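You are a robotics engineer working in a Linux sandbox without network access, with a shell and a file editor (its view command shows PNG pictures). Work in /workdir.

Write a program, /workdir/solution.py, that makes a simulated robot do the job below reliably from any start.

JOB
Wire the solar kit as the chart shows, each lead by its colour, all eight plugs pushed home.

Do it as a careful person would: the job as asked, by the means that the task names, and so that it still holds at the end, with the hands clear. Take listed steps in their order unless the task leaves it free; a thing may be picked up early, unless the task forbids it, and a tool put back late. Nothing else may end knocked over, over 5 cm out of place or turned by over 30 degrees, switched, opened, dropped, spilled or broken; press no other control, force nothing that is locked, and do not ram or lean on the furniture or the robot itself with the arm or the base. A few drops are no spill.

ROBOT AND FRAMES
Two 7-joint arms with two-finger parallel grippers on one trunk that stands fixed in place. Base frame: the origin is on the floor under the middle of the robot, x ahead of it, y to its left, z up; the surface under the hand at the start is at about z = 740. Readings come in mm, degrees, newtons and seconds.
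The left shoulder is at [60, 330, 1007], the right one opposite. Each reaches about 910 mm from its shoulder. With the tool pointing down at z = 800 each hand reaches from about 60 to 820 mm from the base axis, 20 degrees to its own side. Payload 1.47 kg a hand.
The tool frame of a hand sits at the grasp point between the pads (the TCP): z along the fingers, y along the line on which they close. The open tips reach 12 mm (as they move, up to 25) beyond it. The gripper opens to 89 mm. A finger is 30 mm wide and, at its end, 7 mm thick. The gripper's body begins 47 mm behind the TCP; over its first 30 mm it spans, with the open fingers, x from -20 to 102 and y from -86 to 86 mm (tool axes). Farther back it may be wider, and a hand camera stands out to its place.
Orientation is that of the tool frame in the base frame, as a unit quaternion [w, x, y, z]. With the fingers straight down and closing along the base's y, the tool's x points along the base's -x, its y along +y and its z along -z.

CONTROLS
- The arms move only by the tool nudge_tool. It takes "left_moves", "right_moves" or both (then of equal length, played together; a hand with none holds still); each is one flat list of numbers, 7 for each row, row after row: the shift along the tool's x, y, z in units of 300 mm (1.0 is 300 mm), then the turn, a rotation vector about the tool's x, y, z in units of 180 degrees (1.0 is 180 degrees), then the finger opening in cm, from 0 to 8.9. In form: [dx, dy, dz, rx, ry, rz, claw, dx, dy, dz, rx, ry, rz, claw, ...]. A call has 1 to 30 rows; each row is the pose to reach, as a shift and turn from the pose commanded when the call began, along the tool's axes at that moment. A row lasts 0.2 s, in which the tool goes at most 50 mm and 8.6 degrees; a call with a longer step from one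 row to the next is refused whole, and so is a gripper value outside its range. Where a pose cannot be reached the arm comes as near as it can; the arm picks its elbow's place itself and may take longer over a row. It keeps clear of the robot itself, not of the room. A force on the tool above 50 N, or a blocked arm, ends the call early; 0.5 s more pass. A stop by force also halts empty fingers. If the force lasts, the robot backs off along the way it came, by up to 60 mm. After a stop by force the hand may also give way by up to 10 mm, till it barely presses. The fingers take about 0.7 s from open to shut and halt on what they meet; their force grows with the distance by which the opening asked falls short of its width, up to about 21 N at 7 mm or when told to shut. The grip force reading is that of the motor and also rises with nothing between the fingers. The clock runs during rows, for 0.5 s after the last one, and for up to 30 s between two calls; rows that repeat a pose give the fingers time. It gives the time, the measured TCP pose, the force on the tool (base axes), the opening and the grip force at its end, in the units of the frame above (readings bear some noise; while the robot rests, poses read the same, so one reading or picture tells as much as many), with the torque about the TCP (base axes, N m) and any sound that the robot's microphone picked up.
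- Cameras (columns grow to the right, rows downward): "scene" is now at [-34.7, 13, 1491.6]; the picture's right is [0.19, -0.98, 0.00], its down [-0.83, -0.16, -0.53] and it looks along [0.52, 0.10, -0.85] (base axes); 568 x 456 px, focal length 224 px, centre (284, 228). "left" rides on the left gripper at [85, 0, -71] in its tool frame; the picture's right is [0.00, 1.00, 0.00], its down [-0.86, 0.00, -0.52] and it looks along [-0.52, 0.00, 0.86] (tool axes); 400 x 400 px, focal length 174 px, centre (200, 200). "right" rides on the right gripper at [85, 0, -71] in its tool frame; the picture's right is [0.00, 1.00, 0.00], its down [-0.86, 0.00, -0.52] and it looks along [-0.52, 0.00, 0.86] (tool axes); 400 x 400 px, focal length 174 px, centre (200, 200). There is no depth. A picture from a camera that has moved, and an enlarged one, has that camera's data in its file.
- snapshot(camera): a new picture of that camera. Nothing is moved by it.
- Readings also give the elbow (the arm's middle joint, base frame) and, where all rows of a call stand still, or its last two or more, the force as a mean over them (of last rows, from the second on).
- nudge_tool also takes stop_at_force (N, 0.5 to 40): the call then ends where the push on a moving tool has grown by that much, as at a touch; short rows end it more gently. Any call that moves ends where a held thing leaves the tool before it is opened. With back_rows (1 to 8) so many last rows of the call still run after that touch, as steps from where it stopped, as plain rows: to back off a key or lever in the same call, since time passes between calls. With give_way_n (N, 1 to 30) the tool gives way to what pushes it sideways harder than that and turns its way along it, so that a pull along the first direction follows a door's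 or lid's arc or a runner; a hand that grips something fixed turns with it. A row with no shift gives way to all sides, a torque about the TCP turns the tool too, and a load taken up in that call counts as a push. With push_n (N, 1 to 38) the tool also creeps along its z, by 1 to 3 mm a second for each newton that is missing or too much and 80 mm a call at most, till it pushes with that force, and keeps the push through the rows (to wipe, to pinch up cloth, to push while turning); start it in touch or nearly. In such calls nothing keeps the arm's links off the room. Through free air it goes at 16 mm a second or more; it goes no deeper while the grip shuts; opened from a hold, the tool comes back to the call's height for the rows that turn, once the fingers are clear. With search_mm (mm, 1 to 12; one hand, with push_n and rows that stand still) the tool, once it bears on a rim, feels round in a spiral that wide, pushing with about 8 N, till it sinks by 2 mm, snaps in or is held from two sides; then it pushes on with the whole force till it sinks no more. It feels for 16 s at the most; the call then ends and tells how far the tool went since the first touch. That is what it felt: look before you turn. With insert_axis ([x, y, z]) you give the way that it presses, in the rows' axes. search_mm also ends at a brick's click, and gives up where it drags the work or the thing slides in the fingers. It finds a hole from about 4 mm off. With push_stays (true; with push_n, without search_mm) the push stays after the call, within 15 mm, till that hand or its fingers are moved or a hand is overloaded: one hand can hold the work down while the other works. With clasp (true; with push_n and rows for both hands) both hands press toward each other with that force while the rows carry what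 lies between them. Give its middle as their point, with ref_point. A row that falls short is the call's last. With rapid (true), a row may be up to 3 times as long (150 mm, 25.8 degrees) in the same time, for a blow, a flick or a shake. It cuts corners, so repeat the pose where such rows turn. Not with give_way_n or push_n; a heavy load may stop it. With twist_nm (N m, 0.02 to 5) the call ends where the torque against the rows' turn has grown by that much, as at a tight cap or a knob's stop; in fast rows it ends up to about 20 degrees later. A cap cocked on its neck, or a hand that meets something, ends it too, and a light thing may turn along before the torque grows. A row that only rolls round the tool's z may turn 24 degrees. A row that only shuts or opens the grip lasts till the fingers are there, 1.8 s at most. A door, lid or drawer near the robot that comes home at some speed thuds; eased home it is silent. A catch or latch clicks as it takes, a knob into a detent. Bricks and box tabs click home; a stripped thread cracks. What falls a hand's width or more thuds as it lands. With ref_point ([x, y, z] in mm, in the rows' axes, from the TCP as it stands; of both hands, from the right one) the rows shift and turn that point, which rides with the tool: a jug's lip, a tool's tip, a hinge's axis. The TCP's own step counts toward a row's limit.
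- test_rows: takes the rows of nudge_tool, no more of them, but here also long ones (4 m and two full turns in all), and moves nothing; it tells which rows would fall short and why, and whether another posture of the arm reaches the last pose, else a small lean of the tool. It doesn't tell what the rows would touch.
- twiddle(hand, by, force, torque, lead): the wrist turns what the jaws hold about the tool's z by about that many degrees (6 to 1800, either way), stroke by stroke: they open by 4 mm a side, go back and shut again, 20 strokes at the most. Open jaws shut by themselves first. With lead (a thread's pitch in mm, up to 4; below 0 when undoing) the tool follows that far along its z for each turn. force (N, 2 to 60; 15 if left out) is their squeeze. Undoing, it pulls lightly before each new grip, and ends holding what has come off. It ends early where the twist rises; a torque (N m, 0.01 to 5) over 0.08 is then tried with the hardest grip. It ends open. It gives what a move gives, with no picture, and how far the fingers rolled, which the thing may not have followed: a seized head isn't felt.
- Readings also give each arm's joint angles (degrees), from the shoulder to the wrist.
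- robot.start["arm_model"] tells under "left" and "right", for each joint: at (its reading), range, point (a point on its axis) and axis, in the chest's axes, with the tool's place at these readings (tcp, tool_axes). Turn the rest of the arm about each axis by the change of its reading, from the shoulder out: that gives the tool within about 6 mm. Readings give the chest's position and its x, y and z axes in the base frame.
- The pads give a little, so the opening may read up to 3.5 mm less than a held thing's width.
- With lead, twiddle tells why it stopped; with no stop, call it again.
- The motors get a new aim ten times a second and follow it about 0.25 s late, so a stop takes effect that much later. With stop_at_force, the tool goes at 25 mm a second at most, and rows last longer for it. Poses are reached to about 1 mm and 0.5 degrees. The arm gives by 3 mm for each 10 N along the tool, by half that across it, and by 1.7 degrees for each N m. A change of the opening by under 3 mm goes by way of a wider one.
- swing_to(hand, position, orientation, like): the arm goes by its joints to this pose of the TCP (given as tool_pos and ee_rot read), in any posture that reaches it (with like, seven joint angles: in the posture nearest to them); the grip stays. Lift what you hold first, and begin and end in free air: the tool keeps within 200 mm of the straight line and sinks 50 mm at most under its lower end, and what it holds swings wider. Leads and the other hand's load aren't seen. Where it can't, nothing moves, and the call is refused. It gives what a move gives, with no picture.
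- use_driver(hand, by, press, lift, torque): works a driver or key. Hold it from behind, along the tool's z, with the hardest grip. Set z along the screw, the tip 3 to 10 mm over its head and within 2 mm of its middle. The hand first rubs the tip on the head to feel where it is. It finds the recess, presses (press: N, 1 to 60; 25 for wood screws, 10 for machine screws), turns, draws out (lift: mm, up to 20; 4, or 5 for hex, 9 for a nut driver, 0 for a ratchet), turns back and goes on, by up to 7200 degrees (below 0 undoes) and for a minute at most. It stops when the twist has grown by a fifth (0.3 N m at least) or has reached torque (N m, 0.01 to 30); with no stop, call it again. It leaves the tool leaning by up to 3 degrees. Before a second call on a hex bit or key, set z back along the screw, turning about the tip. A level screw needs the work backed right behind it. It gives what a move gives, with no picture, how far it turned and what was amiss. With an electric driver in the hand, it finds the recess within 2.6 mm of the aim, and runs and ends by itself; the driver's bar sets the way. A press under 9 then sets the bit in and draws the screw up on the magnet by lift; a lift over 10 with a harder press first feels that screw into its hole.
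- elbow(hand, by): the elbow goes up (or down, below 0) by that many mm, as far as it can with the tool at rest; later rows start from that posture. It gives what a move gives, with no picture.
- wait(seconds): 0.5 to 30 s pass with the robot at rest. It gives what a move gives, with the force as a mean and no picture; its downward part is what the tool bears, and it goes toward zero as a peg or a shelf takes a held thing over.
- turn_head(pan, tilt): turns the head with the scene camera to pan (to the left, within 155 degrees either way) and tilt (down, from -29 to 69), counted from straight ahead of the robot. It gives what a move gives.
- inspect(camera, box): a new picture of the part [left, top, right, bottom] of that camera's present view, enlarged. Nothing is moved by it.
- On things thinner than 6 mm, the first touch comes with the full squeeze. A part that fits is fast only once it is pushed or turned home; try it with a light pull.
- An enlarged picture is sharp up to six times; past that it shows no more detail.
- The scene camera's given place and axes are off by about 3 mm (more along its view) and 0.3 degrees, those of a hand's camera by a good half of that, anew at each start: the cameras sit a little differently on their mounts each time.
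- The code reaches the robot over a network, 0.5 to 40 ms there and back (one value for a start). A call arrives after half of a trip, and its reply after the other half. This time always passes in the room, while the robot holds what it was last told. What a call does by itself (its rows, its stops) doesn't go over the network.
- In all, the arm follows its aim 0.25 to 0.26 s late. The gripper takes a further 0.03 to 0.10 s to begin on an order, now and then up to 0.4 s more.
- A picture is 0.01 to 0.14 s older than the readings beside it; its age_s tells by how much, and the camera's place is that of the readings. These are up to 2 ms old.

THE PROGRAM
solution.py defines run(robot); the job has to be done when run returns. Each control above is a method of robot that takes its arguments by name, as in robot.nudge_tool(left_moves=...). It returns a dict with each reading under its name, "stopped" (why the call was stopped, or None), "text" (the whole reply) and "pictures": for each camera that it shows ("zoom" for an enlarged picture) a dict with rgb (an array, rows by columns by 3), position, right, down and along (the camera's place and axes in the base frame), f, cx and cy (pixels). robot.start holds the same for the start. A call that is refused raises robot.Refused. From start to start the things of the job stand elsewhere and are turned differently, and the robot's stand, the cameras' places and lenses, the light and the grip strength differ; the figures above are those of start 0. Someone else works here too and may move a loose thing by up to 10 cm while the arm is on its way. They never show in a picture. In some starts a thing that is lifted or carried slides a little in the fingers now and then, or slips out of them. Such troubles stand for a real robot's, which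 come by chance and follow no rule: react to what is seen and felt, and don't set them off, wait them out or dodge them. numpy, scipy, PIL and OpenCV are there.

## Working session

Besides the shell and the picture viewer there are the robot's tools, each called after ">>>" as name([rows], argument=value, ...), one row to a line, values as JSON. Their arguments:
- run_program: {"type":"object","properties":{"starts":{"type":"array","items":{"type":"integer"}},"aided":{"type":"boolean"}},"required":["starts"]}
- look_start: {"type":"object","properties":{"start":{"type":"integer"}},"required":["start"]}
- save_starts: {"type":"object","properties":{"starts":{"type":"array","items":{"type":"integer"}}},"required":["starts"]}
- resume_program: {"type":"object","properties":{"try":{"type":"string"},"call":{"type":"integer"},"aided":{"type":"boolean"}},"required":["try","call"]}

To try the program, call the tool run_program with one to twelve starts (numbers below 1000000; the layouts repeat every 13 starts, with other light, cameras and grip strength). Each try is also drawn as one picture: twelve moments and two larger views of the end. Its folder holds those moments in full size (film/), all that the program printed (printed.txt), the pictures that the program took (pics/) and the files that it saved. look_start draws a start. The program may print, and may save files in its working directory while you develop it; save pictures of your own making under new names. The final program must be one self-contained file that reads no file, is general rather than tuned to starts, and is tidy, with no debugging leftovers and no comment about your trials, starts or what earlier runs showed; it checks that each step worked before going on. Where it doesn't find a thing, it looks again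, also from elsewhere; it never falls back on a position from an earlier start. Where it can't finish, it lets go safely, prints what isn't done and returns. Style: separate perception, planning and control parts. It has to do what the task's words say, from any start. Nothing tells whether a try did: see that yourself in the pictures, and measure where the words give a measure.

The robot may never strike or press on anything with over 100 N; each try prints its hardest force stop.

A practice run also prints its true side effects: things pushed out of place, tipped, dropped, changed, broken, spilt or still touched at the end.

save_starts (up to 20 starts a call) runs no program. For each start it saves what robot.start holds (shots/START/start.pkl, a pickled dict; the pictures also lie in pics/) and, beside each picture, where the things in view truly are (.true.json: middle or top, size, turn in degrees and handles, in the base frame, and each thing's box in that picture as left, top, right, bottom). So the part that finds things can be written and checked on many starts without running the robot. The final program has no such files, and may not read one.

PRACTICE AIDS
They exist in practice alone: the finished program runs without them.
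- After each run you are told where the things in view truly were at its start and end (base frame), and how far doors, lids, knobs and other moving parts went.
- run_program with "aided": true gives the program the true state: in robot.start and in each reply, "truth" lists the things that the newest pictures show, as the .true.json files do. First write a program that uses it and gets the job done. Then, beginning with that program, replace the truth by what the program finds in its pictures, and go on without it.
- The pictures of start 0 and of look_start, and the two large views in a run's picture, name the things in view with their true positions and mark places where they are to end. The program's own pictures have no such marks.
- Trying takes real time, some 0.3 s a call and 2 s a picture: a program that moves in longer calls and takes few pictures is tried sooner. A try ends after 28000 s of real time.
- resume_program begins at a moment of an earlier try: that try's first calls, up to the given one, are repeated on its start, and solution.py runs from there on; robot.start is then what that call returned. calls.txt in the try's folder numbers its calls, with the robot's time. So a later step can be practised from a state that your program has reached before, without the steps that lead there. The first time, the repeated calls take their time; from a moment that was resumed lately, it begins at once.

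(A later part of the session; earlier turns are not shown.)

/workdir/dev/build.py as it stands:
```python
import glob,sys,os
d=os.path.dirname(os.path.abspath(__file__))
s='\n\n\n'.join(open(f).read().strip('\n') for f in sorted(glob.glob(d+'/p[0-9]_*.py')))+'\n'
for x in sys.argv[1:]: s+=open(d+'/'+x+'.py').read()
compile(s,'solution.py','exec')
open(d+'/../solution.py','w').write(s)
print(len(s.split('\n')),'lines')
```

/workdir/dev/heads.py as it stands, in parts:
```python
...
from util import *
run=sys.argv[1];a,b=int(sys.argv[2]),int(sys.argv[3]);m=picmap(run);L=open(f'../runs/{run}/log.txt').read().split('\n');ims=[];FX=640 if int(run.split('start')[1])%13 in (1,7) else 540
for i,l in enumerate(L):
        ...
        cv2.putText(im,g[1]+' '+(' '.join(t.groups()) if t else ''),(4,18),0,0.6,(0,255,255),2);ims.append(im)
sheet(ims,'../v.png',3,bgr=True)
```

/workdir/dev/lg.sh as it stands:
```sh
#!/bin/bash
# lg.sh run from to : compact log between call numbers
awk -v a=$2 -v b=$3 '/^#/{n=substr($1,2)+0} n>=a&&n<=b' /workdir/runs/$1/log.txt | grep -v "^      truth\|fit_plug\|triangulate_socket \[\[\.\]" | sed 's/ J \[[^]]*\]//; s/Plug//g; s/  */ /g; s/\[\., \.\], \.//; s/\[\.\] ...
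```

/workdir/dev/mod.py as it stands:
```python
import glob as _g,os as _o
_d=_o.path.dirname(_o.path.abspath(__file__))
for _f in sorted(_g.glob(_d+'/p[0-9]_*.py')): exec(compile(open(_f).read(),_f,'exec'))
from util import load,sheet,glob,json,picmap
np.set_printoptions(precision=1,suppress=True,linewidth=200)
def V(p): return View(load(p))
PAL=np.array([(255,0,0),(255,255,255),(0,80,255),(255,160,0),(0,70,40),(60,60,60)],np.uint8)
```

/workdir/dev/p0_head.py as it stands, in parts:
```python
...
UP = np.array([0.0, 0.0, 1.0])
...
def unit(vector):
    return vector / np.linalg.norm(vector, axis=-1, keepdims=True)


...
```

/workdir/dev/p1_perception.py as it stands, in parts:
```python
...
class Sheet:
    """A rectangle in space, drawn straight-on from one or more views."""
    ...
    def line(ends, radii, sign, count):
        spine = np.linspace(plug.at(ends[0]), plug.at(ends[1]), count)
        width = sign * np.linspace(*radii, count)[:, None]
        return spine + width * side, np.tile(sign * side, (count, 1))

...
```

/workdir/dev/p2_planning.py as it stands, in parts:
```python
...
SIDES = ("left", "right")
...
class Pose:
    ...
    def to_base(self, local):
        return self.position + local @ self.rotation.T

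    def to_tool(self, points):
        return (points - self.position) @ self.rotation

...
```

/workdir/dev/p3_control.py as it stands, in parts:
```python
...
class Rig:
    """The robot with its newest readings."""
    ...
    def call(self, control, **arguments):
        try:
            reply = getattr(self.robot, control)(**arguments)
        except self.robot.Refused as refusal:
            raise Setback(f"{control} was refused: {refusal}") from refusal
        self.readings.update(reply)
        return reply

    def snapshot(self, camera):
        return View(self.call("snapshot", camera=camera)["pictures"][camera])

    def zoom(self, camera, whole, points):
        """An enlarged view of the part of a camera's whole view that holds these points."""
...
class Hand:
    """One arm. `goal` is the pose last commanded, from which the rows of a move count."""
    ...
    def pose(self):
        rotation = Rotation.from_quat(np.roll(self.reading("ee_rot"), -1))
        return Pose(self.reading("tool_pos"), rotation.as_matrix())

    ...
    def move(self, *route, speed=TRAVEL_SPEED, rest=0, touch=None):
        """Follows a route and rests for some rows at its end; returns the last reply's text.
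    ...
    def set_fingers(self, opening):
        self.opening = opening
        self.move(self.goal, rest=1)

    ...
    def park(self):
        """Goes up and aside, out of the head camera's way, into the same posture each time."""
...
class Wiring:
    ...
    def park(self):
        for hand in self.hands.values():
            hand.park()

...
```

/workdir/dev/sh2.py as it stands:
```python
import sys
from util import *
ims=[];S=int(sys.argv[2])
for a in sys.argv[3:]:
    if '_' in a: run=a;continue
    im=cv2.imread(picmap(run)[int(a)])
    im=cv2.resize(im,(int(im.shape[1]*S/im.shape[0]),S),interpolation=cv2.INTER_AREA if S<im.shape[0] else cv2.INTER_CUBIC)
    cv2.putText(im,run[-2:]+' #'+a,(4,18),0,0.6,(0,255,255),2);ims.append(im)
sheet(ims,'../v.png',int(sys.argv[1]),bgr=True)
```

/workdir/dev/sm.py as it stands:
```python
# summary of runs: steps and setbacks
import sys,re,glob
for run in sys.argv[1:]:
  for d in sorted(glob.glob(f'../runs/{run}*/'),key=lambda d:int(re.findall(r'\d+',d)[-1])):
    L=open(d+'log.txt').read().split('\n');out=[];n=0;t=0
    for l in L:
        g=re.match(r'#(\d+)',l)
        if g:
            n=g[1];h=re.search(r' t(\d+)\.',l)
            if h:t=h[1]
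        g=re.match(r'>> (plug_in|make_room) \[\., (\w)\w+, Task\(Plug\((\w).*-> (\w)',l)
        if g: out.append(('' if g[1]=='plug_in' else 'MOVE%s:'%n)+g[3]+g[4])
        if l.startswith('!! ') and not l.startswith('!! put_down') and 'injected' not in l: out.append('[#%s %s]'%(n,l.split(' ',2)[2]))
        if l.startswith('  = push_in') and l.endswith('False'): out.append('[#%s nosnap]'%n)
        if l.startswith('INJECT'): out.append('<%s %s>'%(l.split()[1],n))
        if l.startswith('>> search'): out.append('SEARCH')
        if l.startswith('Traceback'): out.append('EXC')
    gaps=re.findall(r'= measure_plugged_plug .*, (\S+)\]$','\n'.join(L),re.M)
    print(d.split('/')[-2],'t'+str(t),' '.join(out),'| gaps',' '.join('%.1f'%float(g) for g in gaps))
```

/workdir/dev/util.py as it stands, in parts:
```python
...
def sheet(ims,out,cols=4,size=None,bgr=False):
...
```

View /workdir/v.png

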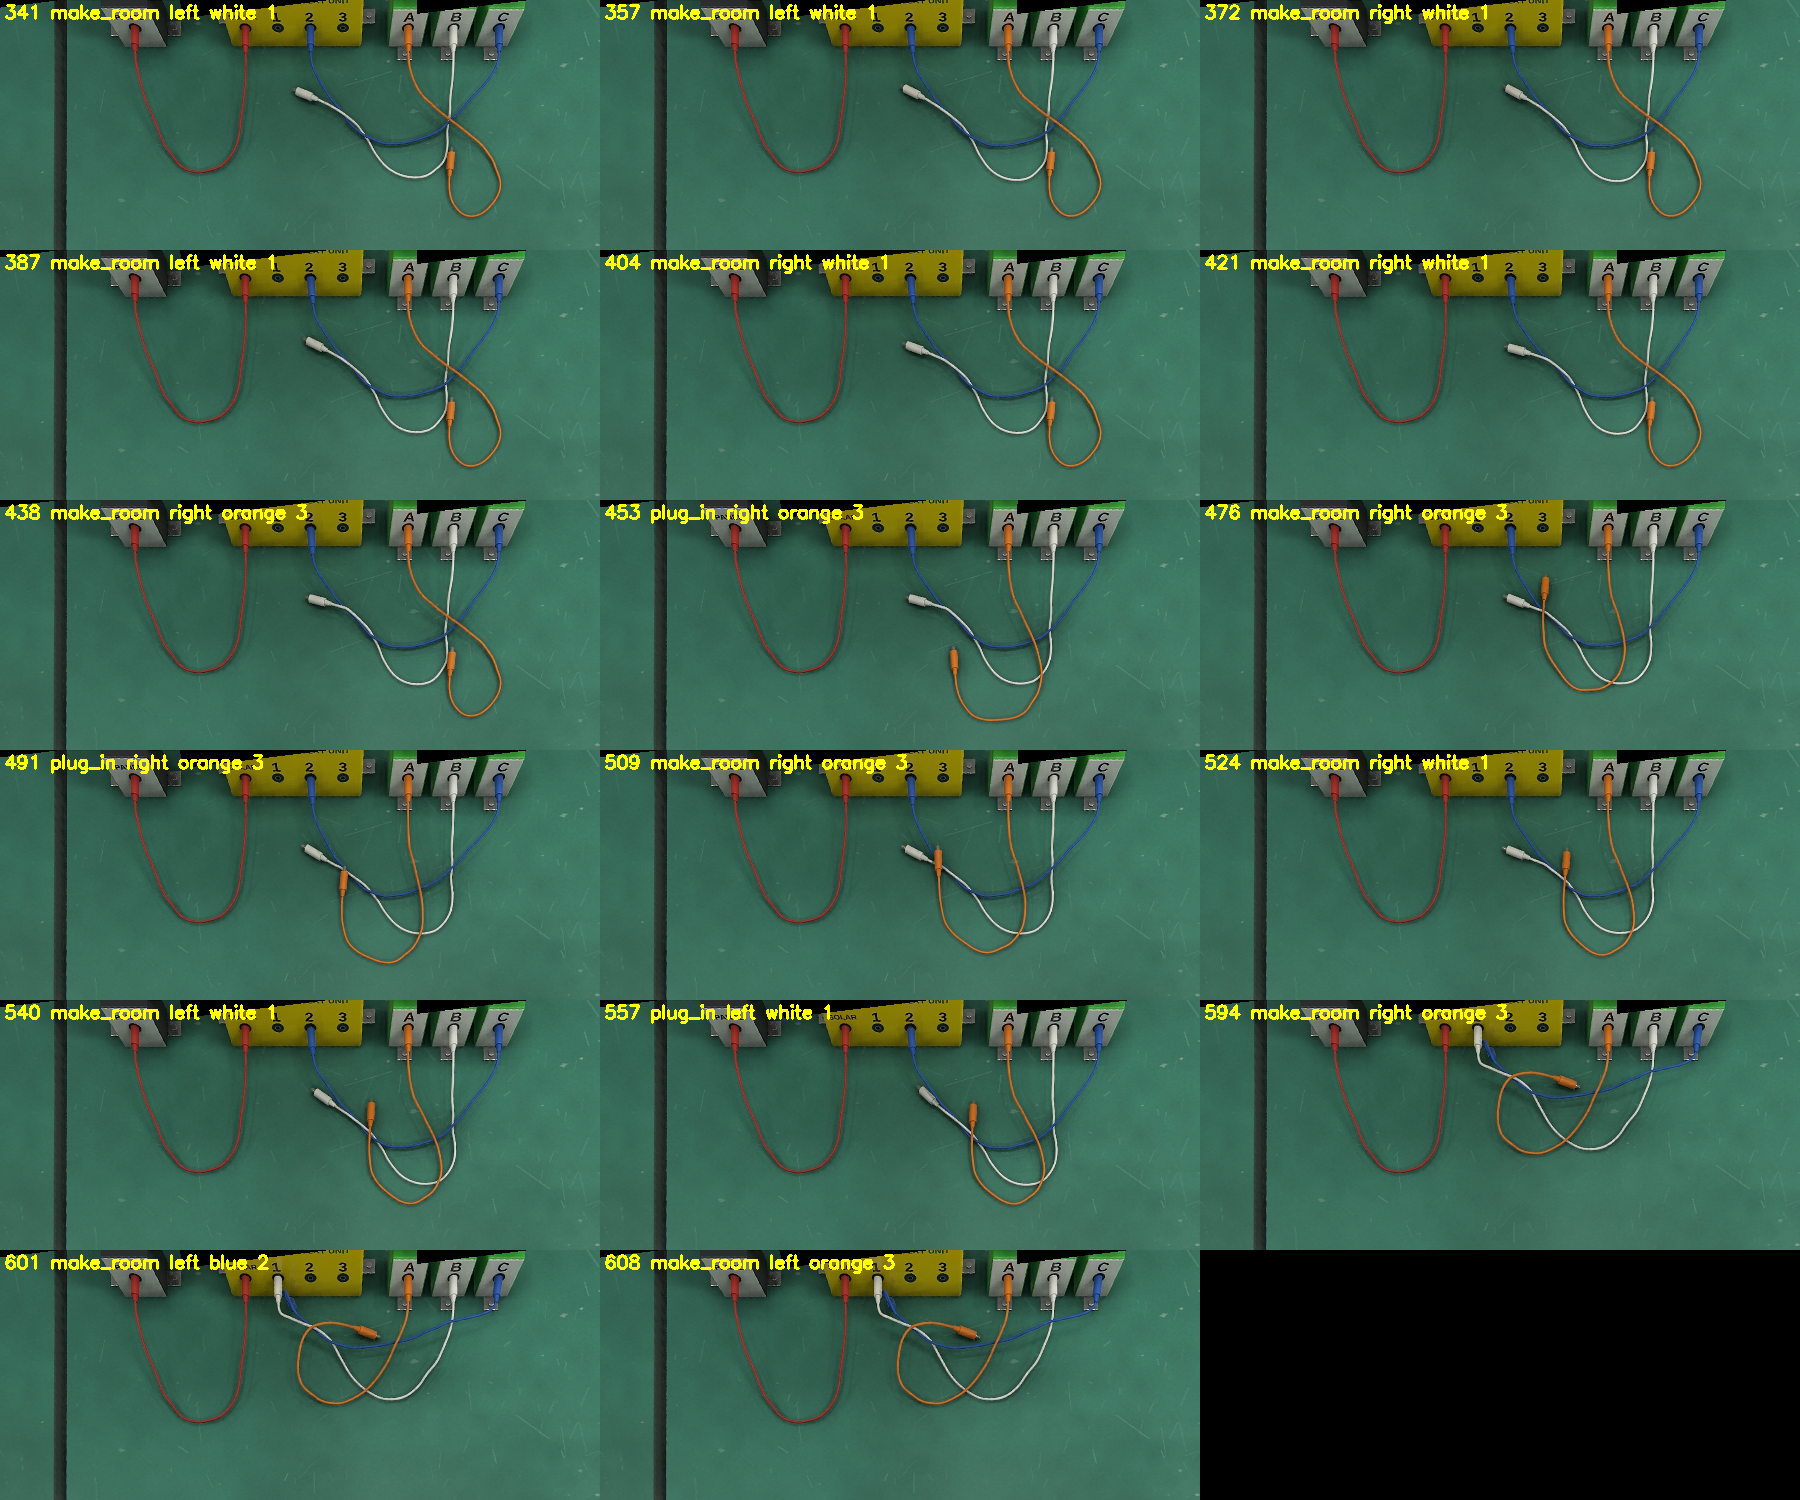

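```bash
cd /workdir/dev; ./lg.sh 011_start3 557 592 170; ./lg.sh 011_start3 341 356 220; python sh2.py 4 450 011_start3 565 567 571 345 529 545
```

```text
#557 inspect scene
#558 inspect scene
#559 inspect scene
 filled PANEL SOLAR 2 A B C
 = order 1:2.1 3:3.1
 = no room (orange [416.9 -34.5 746. ] yaw 0.0 pitch 0.0) 0.169 0.000 0.000
#560 test left every row is in reach
>> plug_in [., left, Task((white [450.8 37.5 746. ] yaw 45.0 pitch 0.0) -> 1)]
#561 nudge l t634.2 n13 [413.6 69.7 833.9] F [0.3 0.2 0.3] w 22.2 0.1 
#562 inspect left
 = measure_lying_plug [(white [458.2 36.8 746. ] yaw 45.0 pitch 0.0), [.]] -> (white [455.5 36.5 746.1] yaw 46.4 pitch -0.4)
#563 nudge l t636.2 n6 [448.9 30.3 789.4] F [-0.4 0.1 -0.5] w 22.2 0.1 
#564 inspect left
 = measure_lying_plug [(white [458.2 36.8 746. ] yaw 45.0 pitch 0.0), [., .]] -> (white [454.1 36.1 747.9] yaw 44.8 pitch -4.1)
#565 nudge l t638.3 n1 [447.8 29.9 770.8] F [ 0.1 -0.9 0.5] w 22.2 0.2 
#566 nudge l t639.2 n2 [448.2 28.7 768.1] F [-0.5 -0.3 0.2] w 22.2 0.0 
#567 nudge l t640.2 n2 [448.1 29.7 767.8] F [0.9 0.2 0.4] w 22.2 0.1 
#568 nudge l t641.3 n2 [448.2 29.6 767.7] F [ 0.3 -0.1 -0.3] w 12.2 28.3 
INJECT slide [-1.6 0. 0. ] 4.545189567596864
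#569 nudge l t644.4 n13 [479.6 110.4 814.4] F [-1.2 -3. -0.6] w 12.2 27.8 
#570 inspect left
 = measure_held_plug [(white [492.8 110.7 796.7] yaw -0.2 pitch -0.0), .] -> (white [492.6 112.9 795.9] yaw -0.2 pitch 1.2)
#571 nudge l t645.9 n4 [496.8 110.2 802.7] F [-6. -1.7 1.3] w 12.2 28.1 
#572 nudge l t646.8 n2 [497.9 109.9 802.3] F [-6.4 -0.4 2. ] w 12.2 27.5 
#573 nudge l t647.7 n2 [498.8 110. 801.3] F [-5.8 -1.1 2.2] w 12.2 27.9 
#574 nudge l t648.6 n2 [500.3 110.3 801.3] F [-6.3 -0.6 2. ] w 12.2 27.4 
#575 nudge l t649.5 n2 [503.6 112.2 801. ] F [-3.3 0.1 -0.6] w 12.2 27.8 ['heard: pop']
#576 nudge l t650.5 n2 [504. 110.3 800.4] F [-5.9 1.2 0. ] w 12.2 27.5 
#577 nudge l t651.4 n2 [504.6 110.2 800.5] F [-6.1 0.9 -1.6] w 12.2 27.6 
#578 nudge l t652.3 n2 [505.1 110.4 800.6] F [-7.1 -1.7 -2.5] w 12.2 27.3 
#579 nudge l t653.2 n2 [505.6 110.5 800.7] F [-7.7 -0.1 -2.5] w 12.2 27.9 
#580 nudge l t654.1 n2 [505.7 110.5 800.8] F [-7.6 0.1 -5.1] w 12.2 27.3 
#581 nudge l t655.1 n2 [506. 110.5 800.9] F [-10.2 0.4 -5. ] w 12.2 27.9 
#582 nudge l t656.0 n2 [507.1 110.4 801.2] F [-11.9 -0.9 -7.1] w 12.2 28.5 
#583 nudge l t656.9 n2 [507.7 110.3 801.3] F [-12.9 -0.1 -6.3] w 11.8 27.8 
#584 nudge l t657.8 n2 [508.4 110.4 801.4] F [-15.2 0.9 -7.3] w 11.8 28.4 
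#585 nudge l t658.8 n2 [508.5 110.6 801.9] F [-13.6 -0.5 -8.2] w 11.8 28.0 
#586 nudge l t659.7 n2 [509.1 110.5 802.7] F [-16.7 0.1 -7.4] w 11.8 28.0 
#587 nudge l t660.6 n2 [511.3 110.4 803.5] F [-17.1 1.3 -7.5] w 11.8 27.9 
#588 nudge l t661.5 n2 [511.8 110.4 803.5] F [-17.4 1.7 -6.7] w 11.8 27.9 ['heard: snap']
#589 nudge l t662.4 n2 [512.1 110.6 803.4] F [-18.9 2.3 -4.8] w 11.8 28.1 
 = push_in [left, (white [-5.8 2.6 21.8] yaw -179.7 pitch 19.1), [538.2 112.6 782.6], [ 1. 0. -0.]] -> True
#590 nudge l t664.2 n6 [512.2 110.9 803.6] F [-3.1 0.7 -1.2] w 11.8 27.8 
#591 nudge l t665.3 n2 [511. 112.1 802.3] F [-3.7 2.3 -0.8] w 21.5 0.1 
#592 nudge l t668.0 n11 [ 328.7 431.3 1020.6] F [ 1.2 0.7 -0.7] w 21.5 0.0 
#341 inspect scene
#342 inspect scene
#343 inspect scene
 filled PANEL SOLAR 2 A B C
 = order 1:1.2 3:2.3
 = no room (orange [ 343. -160.6 746. ] yaw -7.5 pitch 0.0) 0.162 0.130 0.000
#344 test left every row is in reach
>> make_room [., left, Task((white [448.8 69.5 746. ] yaw 67.5 pitch 0.0) -> 1)]
#345 nudge l t359.7 n13 [460.6 67.5 901.4] F [ 0.4 -0.2 -0.4] w 21.6 0.1 
#346 inspect left
 = free_spot [., Task((white [448.8 69.5 746. ] yaw 67.5 pitch 0.0) -> 1), ., [460.8 75.5 746. ]] -> (white [430.8 79.5 746. ] yaw 0.1 pitch -0.0)
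#347 test left every row is in reach
#348 nudge l t362.2 n9 [427.6 10.7 783.1] F [ 0.3 -0.7 0.8] w 21.6 0.0 
#349 nudge l t363.3 n1 [423.6 10.2 769.6] F [-0.8 -0.4 -0.7] w 21.6 0.1 
#350 nudge l t364.2 n2 [425.6 11.9 765.3] F [-0.9 1.7 2.5] w 21.6 0.1 
#351 nudge l t365.1 n2 [425.6 10.9 765.2] F [-0.5 0.2 1.1] w 21.6 0.0 
#352 nudge l t366.2 n2 [425.6 10.9 765.2] F [-0.3 -1.3 1. ] w 3.1 28.0 
#353 nudge l t367.9 n4 [421. 2.3 771.1] F [1.8 0.8 1.9] w 3.5 27.9 stopped in row 2 (left hand): the force on the tool changed by as much as was asked; the commanded pose now lies on the row's line, as far along as the t
#354 nudge l t369.0 n2 [420.3 2.2 770. ] F [-0.7 -0.4 0. ] w 21.6 0.0 
#355 nudge l t372.7 n14 [ 332.5 432.3 1017.3] F [0.6 0. 0.5] w 21.6 0.1 
#356 swing l t373.6 n0 [ 329.6 429.8 1020.4] F [-0.4 0.7 0.4] w 21.6 0.1 
>> work [.]Traceback (most recent call last):
  File "/workdir/dev/sh2.py", line 6, in <module>
    im=cv2.imread(picmap(run)[int(a)])
                  ~~~~~~~~~~~^^^^^^^^
KeyError: 565
```

```bash
cd /workdir/dev; python sh2.py 3 560 011_start3 562 564 570 346
```

```text
(no output)
```

View /workdir/v.png

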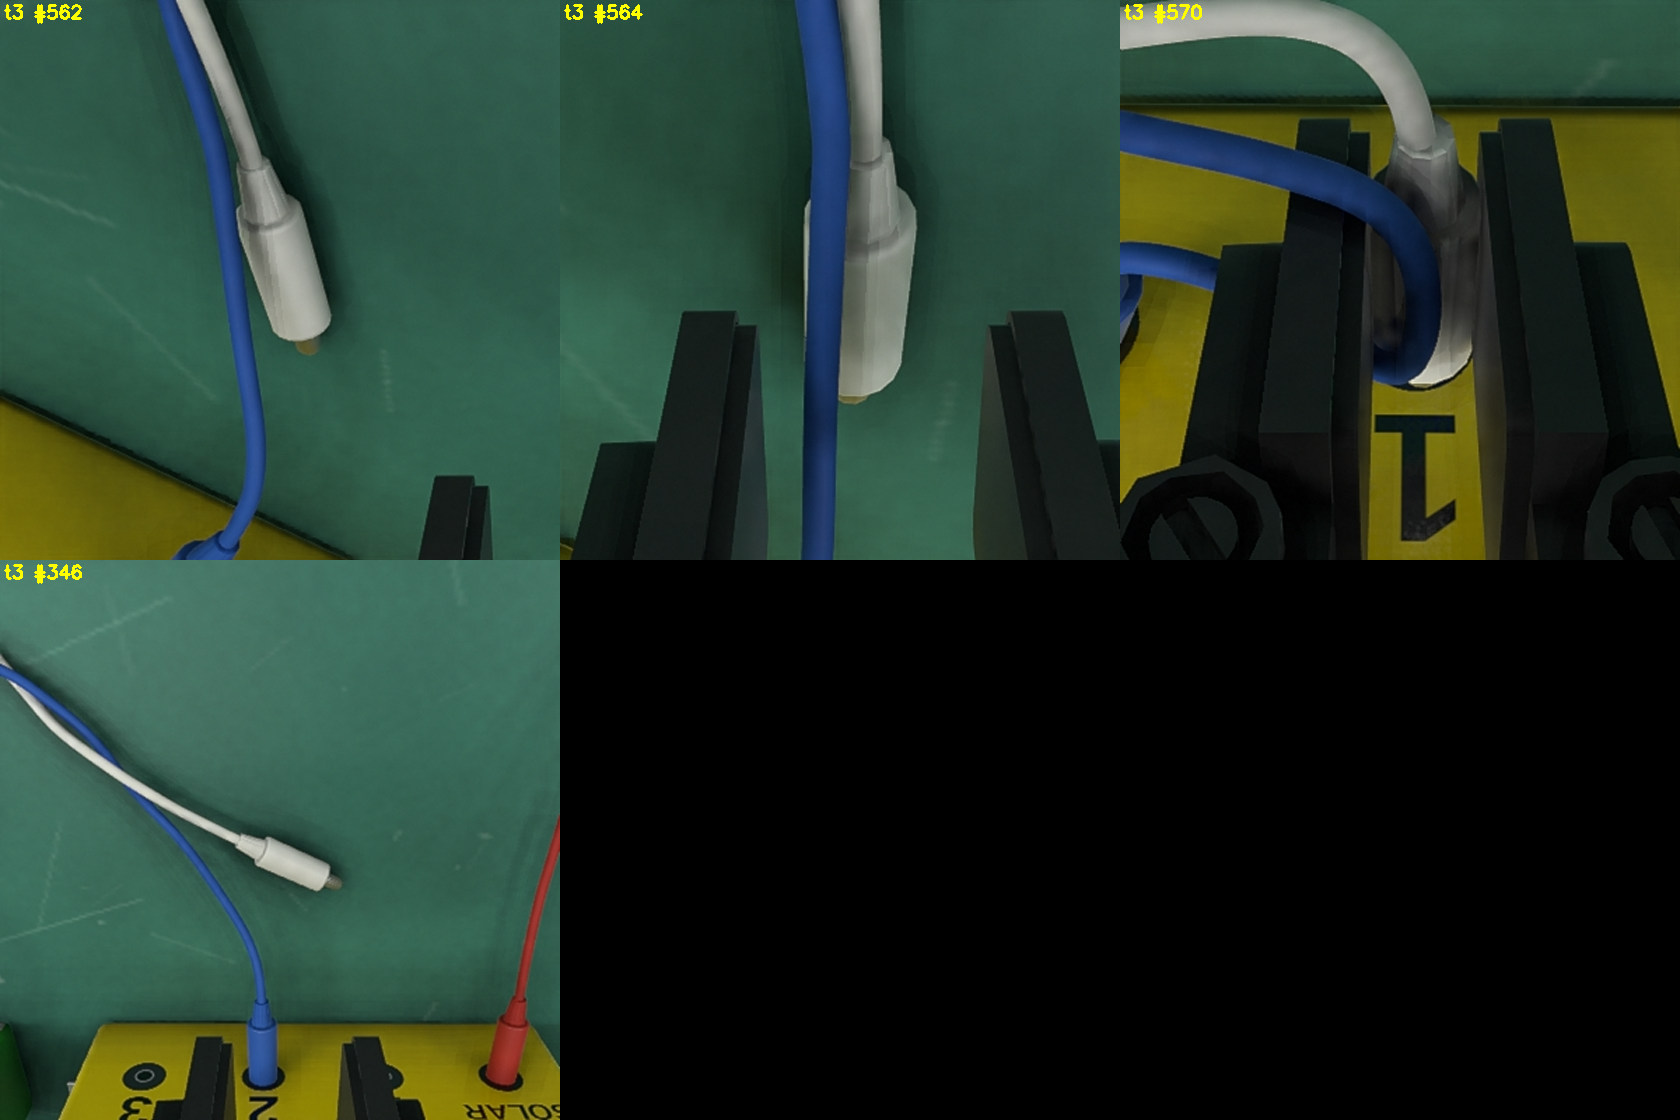

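```bash
cd /workdir/dev; cat > exp1.py <<'EOF'


def run(robot):
    rig = Rig(robot)
    hands = {s: Hand(rig, s) for s in SIDES}
    L, R = hands['left'], hands['right']
    L.park(); R.park()
    rig.call('turn_head', pan=0, tilt=45)
    head = rig.snapshot('scene')
    p = np.array([400., -20, 1120])
    d = unit(p - head.eye)
    out = []
    def swing(h, pose):
        q = np.roll(Rotation.from_matrix(pose.rotation).as_quat(), 1)
        rig.call('swing_to', hand=h.side, position=pose.position.tolist(), orientation=q.tolist())
        h.goal = h.pose
    y = unit(np.cross(UP, d)); z = np.cross(-d, y)
    for name, rot in (('front', np.column_stack([-d, y, z])), ('back', np.column_stack([d, -y, z])), ('side', np.column_stack([y, d, z]))):
        try:
            swing(R, Pose(p, rot))
        except Setback as e:
            print(name, e); continue
        for w in (0, 22, 45, 89):
            R.set_fingers(w); R.move(R.goal, rest=4)
            c = R.pose.to_base(np.array([0, 0, -50.]))
            v = rig.zoom('scene', head, [c + 130 * (head.axes[0] + head.axes[1]), c - 130 * (head.axes[0] + head.axes[1])])
            P = R.pose
            if name == 'side':
                S = Sheet([v], P.to_base(np.array([-100., 0, -150])), P.rotation[:, 0], P.rotation[:, 2], (240, 200), 0.4)
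            else:
                S = Sheet([v], P.to_base(np.array([0., -120, -150])), P.rotation[:, 1], P.rotation[:, 2], (240, 200), 0.4)
            cv2.imwrite(f'g_{name}_{w}.png', S.rgb.astype(np.uint8)[:, :, ::-1])
            print(name, w, R.width, P.to_tool(head.eye).round())
EOF
python build.py exp1
```

```text
1490 lines
```

>>> run_program(starts=[0], aided=true)

```text
start 0: the program ran to its end; ended at 49 s after 43 calls; force stops 0; side effects: none; picture: runs/012_start0/film.png
truly, at the start (base frame, mm): red lead middle [266.0, 344.0, 742.0]; red plug middle [397.0, 364.0, 746.0], turned -103.0 degrees; red plug middle [374.0, 267.0, 746.0], turned -103.0 degrees; white lead middle [345.0, 42.0, 742.0]; white plug middle [427.0, 60.0, 746.0], turned -66.0 degrees; white plug middle [468.0, -31.0, 746.0], turned -66.0 degrees; blue lead middle [247.0, 101.0, 742.0]; blue plug middle [379.0, 110.0, 746.0], turned -109.0 degrees; blue plug middle [347.0, 15.0, 746.0], turned -109.0 degrees; orange lead middle [304.0, -126.0, 742.0]; orange plug middle [433.0, -156.0, 746.0], turned -125.0 degrees; orange plug middle [375.0, -238.0, 746.0], turned -125.0 degrees
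truly, at the end (base frame, mm): red lead middle [266.0, 344.0, 742.0]; red plug middle [397.0, 364.0, 746.0], turned -103.0 degrees; red plug middle [374.0, 267.0, 746.0], turned -103.0 degrees; white lead middle [345.0, 42.0, 742.0]; white plug middle [427.0, 60.0, 746.0], turned -66.0 degrees; white plug middle [468.0, -31.0, 746.0], turned -66.0 degrees; blue lead middle [247.0, 101.0, 742.0]; blue plug middle [379.0, 110.0, 746.0], turned -109.0 degrees; blue plug middle [347.0, 15.0, 746.0], turned -109.0 degrees; orange lead middle [304.0, -126.0, 742.0]; orange plug middle [433.0, -156.0, 746.0], turned -125.0 degrees; orange plug middle [375.0, -238.0, 746.0], turned -125.0 degrees; electric cross screwdriver middle [422.0, 850.0, 899.0], turned -90.0 degrees
front 0 0.0 [573.  -0.  -1.]
front 22 22.0 [573.  -0.  -1.]
front 45 44.5 [573.  -0.  -1.]
front 89 88.8 [573.  -0.  -1.]
back 0 0.0 [-574.   -0.   -1.]
back 22 22.1 [-574.   -0.   -1.]
back 45 44.6 [-574.   -0.   -1.]
back 89 88.8 [-574.   -0.   -1.]
side 0 0.0 [   0. -574.   -1.]
side 22 22.0 [   0. -574.   -1.]
side 45 44.8 [   0. -574.   -1.]
side 89 88.5 [   0. -574.   -1.]
```

```bash
cd /workdir/dev; cat > t13.py <<'EOF'
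from util import *
ims=[]
for name,ws in (('back',(0,22,45,89)),('front',(22,)),('side',(22,))):
  for w in ws:
    im=cv2.imread(f'../runs/012_start0/g_{name}_{w}.png'); im=np.clip(255*(im/255.)**0.6,0,255).astype(np.uint8)
    o=100 if name=='side' else 120
    for a in range(-120,141,20):
        x=int((a+o)/0.4); cv2.line(im,(x,0),(x,499),(0,255,255),1); cv2.putText(im,str(a),(x+2,495),0,0.35,(0,0,255),1)
    for a in range(-140,41,20):
        y=int((a+150)/0.4); cv2.line(im,(0,y),(599,y),(0,255,255),1); cv2.putText(im,str(a),(2,y-2),0,0.35,(0,0,255),1)
    cv2.putText(im,f'{name} {w}',(40,18),0,0.6,(0,0,255),2);ims.append(im)
sheet(ims,'../v.png',3,bgr=True)
EOF
python t13.py
```

```text
(no output)
```

View /workdir/v.png

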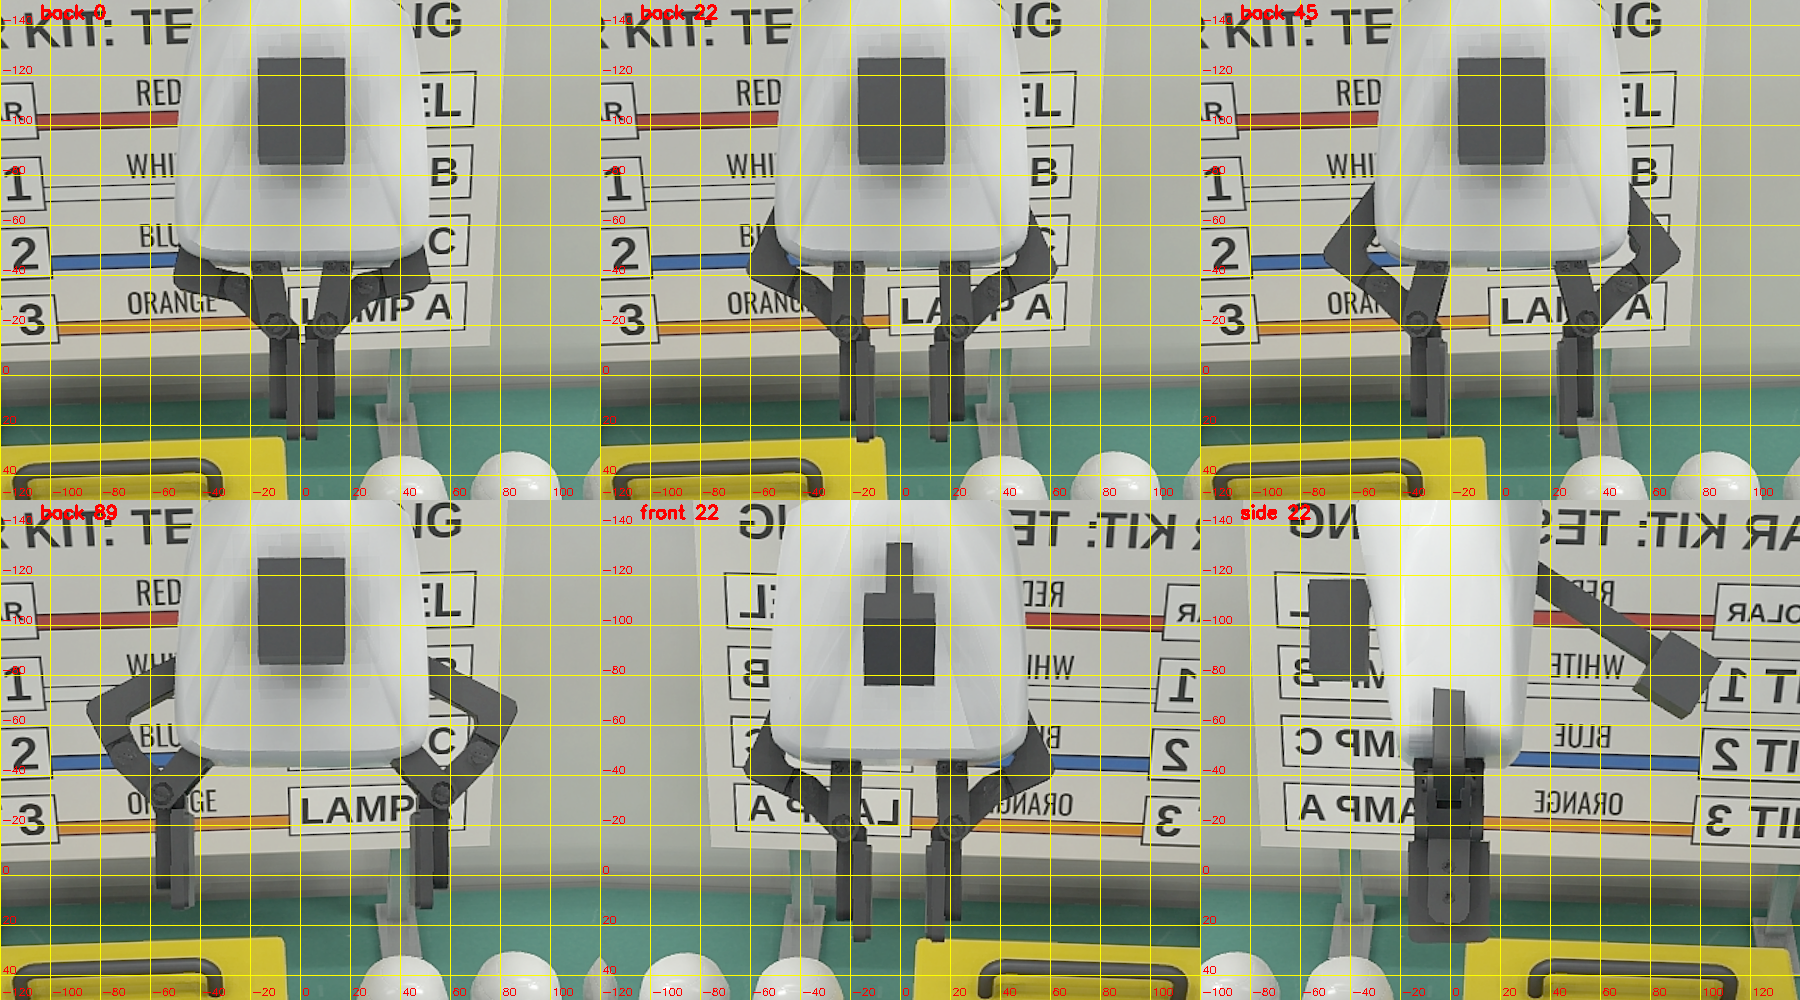

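```bash
cd /workdir/dev; python sm.py 010; cat t1.py
```

```text
010_start14 t372 b2 o3 oA bC w1 rP rS MOVE250:wB wB [#269 the right hand stopped: out of reach] wB | gaps 1.0 0.4 0.4 -0.1 -0.1 -0.0 0.8 -0.3
010_start15 t427 b2 o3 wB oA bC [#149 the blue plug isn't where it was] rS MOVE186:bC [#188 the blue plug isn't where it was] w1 [#206 the white plug has slid in the fingers] MOVE211:w1 w1 MOVE254:bC bC MOVE299:rP rP | gaps 0.1 0.0 -0.2 1.3 -0.1 -0.2 -0.0 0.2
010_start16 t385 wB [#25 the white plug has slid in the fingers] b2 wB [#78 the white plug has slid in the fingers] wB bC w1 rS rP o3 oA | gaps 0.2 0.9 0.3 0.2 -0.3 0.3 0.1 0.3
010_start17 t381 o3 oA bC wB [#130 the white plug has slid in the fingers] rP w1 wB rS MOVE268:b2 b2 | gaps 0.1 0.4 0.0 -0.4 -0.1 0.2 0.4 -0.3
010_start18 t368 b2 o3 bC wB oA rS rP MOVE253:w1 w1 | gaps 0.1 0.3 -0.4 -0.2 -0.2 -0.3 0.2 -0.2
010_start19 t365 b2 o3 bC wB oA w1 rP MOVE250:rS rS | gaps 0.2 -0.2 -0.0 -0.3 0.1 0.9 0.3 -0.2
010_start20 t339 rP rS w1 b2 o3 wB bC oA | gaps 0.4 -0.1 -0.3 0.9 -0.3 -0.4 -0.1 0.3
010_start21 t484 o3 oA wB w1 rP rS MOVE211:bC bC MOVE263:b2 MOVE278:b2 MOVE291:b2 [#299 the fingers closed to 2.5 mm] MOVE303:b2 [#311 the fingers closed to 2.1 mm] MOVE315:b2 [#323 the fingers closed to 2.1 mm] MOVE327:b2 b2 | gaps 0.6 0.7 0.4 -0.3 -0.2 -0.3 0.1 -0.1
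010_start22 t392 bC oA w1 wB [#131 the white plug has slid in the fingers] wB rS rP o3 MOVE269:b2 b2 | gaps -0.1 0.7 0.2 -0.4 -0.2 -0.1 -0.0 0.3
010_start23 t345 w1 o3 oA bC wB b2 rS rP | gaps 0.0 0.6 -0.3 -0.3 -0.3 -0.3 0.1 -0.2
010_start24 t329 rP w1 b2 o3 bC wB rS oA | gaps 0.1 -0.1 -0.2 -0.2 -0.2 0.8 0.2 -0.2
010_start25 t381 bC b2 o3 oA wB rP MOVE217:w1 w1 MOVE264:rS rS | gaps 0.2 -0.2 -0.3 -0.1 -0.1 -0.0 0.0 0.0
from mod import *
import time
ims=[]
for s in range(14,26):
    fs=sorted(glob.glob(f'../runs/008_start{s}/pics/*.png'))[3:]
    full,chart,a,b,bench=[V(f) for f in fs]
    kit=find_kit(a)
    kit.sockets=find_sockets([a,b],kit)
    w=read_chart(chart,kit)
    for k in kit.sockets: k.colour=w[k.label]
    B=Bench(bench,kit.place(200,-20,0),kit.inward,(1000,400))
    P=[p for c in COLOURS for p in B.plugs(c)]
    tr=[t for t in json.load(open(f'../runs/008_start{s}/truth.json')) if 'plug' in t['name']]
    err=[min((np.linalg.norm(p.centre-t['centre']),abs((yaw_of(p.axis)-t['yaw']-90+180)%360-180)) for t in tr) for p in P]
    out='%d n%d err %s'%(s,len(P),np.max(err,axis=0))
    first=True
    while True:
        T=open_tasks(P,kit)
        if not T: break
        t0=time.time();c=order_costs(T,kit);dt=time.time()-t0
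        t=T[int(np.argmin(c))]
        if first: out+=' blocked '+','.join(x.socket.label[0] for x in T if not can_grasp(B,x.plug,kit))+' cost %.2f (%.2fs):'%(min(c),dt)
        first=False
        out+=' %s%s(%.1f)'%(t.plug.colour[0],t.socket.label[0],min(c));t.socket.filled=True;P.remove(t.plug)
    print(out)
```

```bash
cd /workdir/runs; grep -B1 "changed by as much" 01[01]*/log.txt | sed 's/ J \[[^]]*\]//; s/\/log.txt//; s/  */ /g; s/(left hand).*//; s/(right hand).*//' | grep -v "^--" | cut -c1-140
```

```text
010_start15-#219 nudge r t253.9 n2 [444.9 -24.2 768.4] F [ 0.9 -0.8 0.8] w 12.1 28.2 
010_start15:#220 nudge r t259.1 n3 [438. -64.1 768. ] F [1.6 0.6 1. ] w 12.1 28.2 stopped in row 3 
010_start16-#77 nudge r t90.4 n9 [ 425. -116.1 782.5] F [-0.5 0.3 -0.1] w 11.4 27.7 
010_start16:#78 nudge r t91.8 n1 [ 424.7 -116.4 769.2] F [ 0.1 -0.9 0. ] w 11.4 27.9 stopped in row 1 
010_start21-#286 nudge l t341.5 n2 [449.8 107.2 768.6] F [-0.2 -0.2 0.7] w 12.4 27.5 
010_start21:#287 nudge l t345.1 n6 [452.7 78.1 803.9] F [ 1.8 1.7 -0.7] w 12.4 28.9 stopped in row 2 
010_start22-#278 nudge l t319.3 n2 [447.1 31.6 767. ] F [ 2.9 -3.7 6.9] w 0.7 28.0 
010_start22:#279 nudge l t323.3 n4 [394.7 -13.7 766.9] F [0.2 0.5 0.4] w 0.7 27.8 stopped in row 4 
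011_start0-#196 nudge r t209.6 n9 [427.3 28. 782.1] F [-1.1 -0.3 -0.1] w 11.9 7.4 
011_start0:#197 nudge r t211.1 n1 [425.7 28.5 769.3] F [ 0.1 -0.1 -1.1] w 11.9 7.2 stopped in row 1 
011_start0-#256 nudge r t275.6 n12 [ 370.3 -215.5 782.5] F [ 0.4 -0.6 -0.6] w 22.3 0.1 
011_start0:#257 nudge r t276.9 n1 [ 370.9 -215.3 773.3] F [-0.3 -0.9 2.1] w 22.3 0.6 stopped in row 1 
011_start0-#353 nudge l t377.0 n11 [427.3 136.9 781. ] F [ 0.6 0.6 -0.7] w 12.1 7.1 
011_start0:#354 nudge l t378.4 n1 [426.7 136. 768.6] F [-0.1 -0.2 -0.7] w 12.1 7.9 stopped in row 1 
011_start0-#435 nudge r t462.5 n6 [ 406. -140.5 783. ] F [ 0. -0.3 0.1] w 22.0 0.0 
011_start0:#436 nudge r t463.8 n1 [ 405.4 -139.9 772.8] F [ 1. -0.4 1.8] w 22.0 0.2 stopped in row 1 
011_start10-#27 nudge l t25.8 n7 [434.4 125.8 783.3] F [-0.1 -0.2 -0.8] w 21.7 0.0 
011_start10:#28 nudge l t27.1 n1 [432.9 125. 771.6] F [-0.3 0.9 1.3] w 21.7 0.0 stopped in row 1 
011_start10-#352 nudge r t370.8 n2 [425.4 -59.9 765.2] F [ 0.5 -0.8 0.2] w 2.4 27.9 
011_start10:#353 nudge r t374.2 n4 [376.2 -86.2 771.9] F [0.5 0. 0.7] w 2.4 27.8 stopped in row 3 
011_start10-#364 nudge r t386.1 n5 [456.9 -46.7 785.3] F [ 0.3 0.8 -0.6] w 21.6 0.1 
011_start10:#365 nudge r t387.4 n1 [456.7 -47. 775.8] F [-0.4 0.3 1.3] w 21.6 0.1 stopped in row 1 
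011_start10-#375 nudge r t398.5 n6 [453.3 -29.2 789.1] F [0.5 0.1 0. ] w 21.6 0.0 
011_start10:#376 nudge r t399.9 n1 [452.3 -27.7 776.7] F [-1.2 -0.2 0.2] w 21.6 0.1 stopped in row 1 
011_start10-#386 nudge l t409.9 n5 [451.9 -51.5 784.7] F [-0.3 0.7 0.7] w 21.5 0.1 
011_start10:#387 nudge l t411.3 n1 [452.5 -48.2 776.1] F [ 0. -0.2 0. ] w 21.5 0.0 stopped in row 1 
011_start10-#449 nudge l t479.4 n6 [453.6 -25.1 787.9] F [ 0.7 0.3 -0.3] w 21.7 0.1 
011_start10:#450 nudge l t480.7 n1 [451.3 -27. 776.7] F [-0.2 0.9 2.6] w 21.7 0.0 stopped in row 1 
011_start10-#464 nudge r t496.0 n2 [398. -69.1 765.5] F [-0.2 -0.4 1.2] w 3.2 27.6 
011_start10:#465 nudge r t498.7 n4 [371.6 -92.3 771.5] F [ 2.5 -0.5 1.4] w 3.2 28.0 stopped in row 3 
011_start10-#476 nudge r t513.8 n4 [418.4 -62.3 787.5] F [ 0.1 -0.6 -0.4] w 22.0 0.1 
011_start10:#477 nudge r t515.1 n1 [420.6 -62.4 777.1] F [-2. -1.2 2.7] w 22.0 0.1 stopped in row 1 
011_start10-#486 nudge r t524.0 n7 [417.7 -47.9 784.9] F [ 0.5 -0.4 1.2] w 22.0 0.1 
011_start10:#487 nudge r t525.2 n1 [417.7 -48.6 777.3] F [-0.6 0.2 -1.1] w 22.0 0.2 stopped in row 1 
011_start10-#497 nudge l t539.4 n4 [420.9 -61.3 785.2] F [-0.2 0.2 0.8] w 21.7 0.0 
011_start10:#498 nudge l t540.8 n1 [423.7 -62.2 777. ] F [0.3 0.7 0.4] w 22.1 0.0 stopped in row 1 
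011_start10-#508 nudge l t551.6 n7 [415.7 -47.3 788.2] F [ 0.2 -0.1 0.6] w 21.8 0.1 
011_start10:#509 nudge l t553.1 n1 [417.4 -49.5 776.8] F [-0.1 0.4 0.9] w 21.9 0.6 stopped in row 1 
011_start10-#519 nudge r t563.2 n6 [357.8 -85.6 785.5] F [-0.3 0.1 0.1] w 22.0 0.3 
011_start10:#520 nudge r t564.7 n1 [359.7 -83.2 768.5] F [-1. -0.5 2.9] w 22.0 0.5 stopped in row 1 
011_start2-#247 nudge l t255.1 n11 [427.5 -29.2 781.9] F [ 0.2 -0.7 -0.6] w 11.9 28.0 
011_start2:#248 nudge l t256.6 n1 [427.6 -29.6 769.5] F [0.3 1.1 0. ] w 11.9 27.3 stopped in row 1 
011_start3-#352 nudge l t366.2 n2 [425.6 10.9 765.2] F [-0.3 -1.3 1. ] w 3.1 28.0 
011_start3:#353 nudge l t367.9 n4 [421. 2.3 771.1] F [1.8 0.8 1.9] w 3.5 27.9 stopped in row 2 
011_start3-#367 nudge l t383.1 n2 [425.4 4.3 765.6] F [-0.2 0.2 -0.3] w 3.2 27.7 
011_start3:#368 nudge l t384.6 n4 [423.1 -2.8 770.3] F [1.7 2.2 0.5] w 3.7 28.2 stopped in row 2 
011_start3-#382 nudge r t400.2 n2 [423.8 -2.6 765.3] F [ 0.5 -0.2 0.9] w 2.9 28.2 
011_start3:#383 nudge r t401.7 n4 [417.9 -5.4 770. ] F [1.5 0.6 0.1] w 2.9 28.7 stopped in row 2 
011_start3-#399 nudge l t422.0 n2 [420.4 -3.6 765.3] F [ 0. 0.7 -0.4] w 2.7 28.5 
011_start3:#400 nudge l t423.6 n4 [416.7 -9.3 773.9] F [ 2.3 1.6 -0.5] w 2.7 27.9 stopped in row 2 
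011_start3-#416 nudge r t441.3 n2 [421.4 -7.7 764.9] F [ 0.1 -0.5 0.8] w 2.8 28.2 
011_start3:#417 nudge r t442.9 n4 [417.5 -15.3 771.7] F [1. 0.8 0.3] w 2.8 27.7 stopped in row 2 
011_start3-#433 nudge r t464.5 n2 [426.3 -7.6 764.9] F [-0.4 0. -1.1] w 2.7 27.8 
011_start3:#434 nudge r t466.2 n4 [423.2 -16.5 773.3] F [ 1.4 1.2 -0.1] w 2.7 27.8 stopped in row 2 
011_start3-#535 nudge r t601.4 n2 [423. 2.1 765.7] F [0.8 0.2 0.8] w 3.8 28.1 
011_start3:#536 nudge r t602.9 n4 [417.6 -6. 772.3] F [2.1 2.2 0.4] w 3.8 28.0 stopped in row 2 
011_start3-#552 nudge l t623.1 n2 [421.7 -1. 765.5] F [ 0.7 0.9 -0.3] w 3.9 28.5 
011_start3:#553 nudge l t624.6 n4 [418.7 -7.9 772.1] F [ 2. 2.3 -0.5] w 3.9 28.5 stopped in row 2 
011_start5-#238 nudge l t251.5 n7 [431.6 216.1 783. ] F [-0.3 -0.2 0.1] w 21.3 0.1 
011_start5:#239 nudge l t252.9 n1 [431.1 215.9 771.2] F [ 0.4 -0.9 0.5] w 21.3 0.0 stopped in row 1 
011_start5-#368 nudge l t390.7 n8 [451.5 85.3 789.4] F [0.5 0. 0.2] w 22.1 0.0 
011_start5:#369 nudge l t392.1 n1 [450.4 86.9 775.7] F [-0.1 -1.1 3. ] w 22.1 0.0 stopped in row 1 
011_start7-#311 nudge r t324.5 n9 [ 531.9 -202.1 782.1] F [0.2 0.4 0. ] w 12.1 8.5 
011_start7:#312 nudge r t325.9 n1 [ 531.5 -202.3 769.3] F [0.2 0.1 0.2] w 12.1 8.8 stopped in row 1 
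011_start8-#63 nudge r t66.3 n8 [ 386.1 -140.5 781.9] F [0.8 0.1 0.2] w 21.9 0.0 
011_start8:#64 nudge r t67.6 n1 [ 386.2 -139.7 772.4] F [-0.5 0.3 0.7] w 21.5 0.1 stopped in row 1 
011_start8-#374 nudge r t397.9 n2 [385.7 32.8 768.3] F [-0.4 -0.7 3.9] w 11.7 28.3 
011_start8:#375 nudge r t404.4 n7 [423.8 -29.3 768.5] F [0.1 0.6 0.3] w 11.7 28.2 stopped in row 7 
011_start9- = measure_lying_plug [Plug(white [454.8 137.3 746. ] yaw 7.5 pitch 0.0), [., .]] -> Plug(white [454.5 138.6 745.2] yaw 10.3 pitc
011_start9:#133 nudge r t134.2 n1 [446. 138. 771.3] F [1.1 0. 2.6] w 22.1 1.0 stopped in row 1 
```

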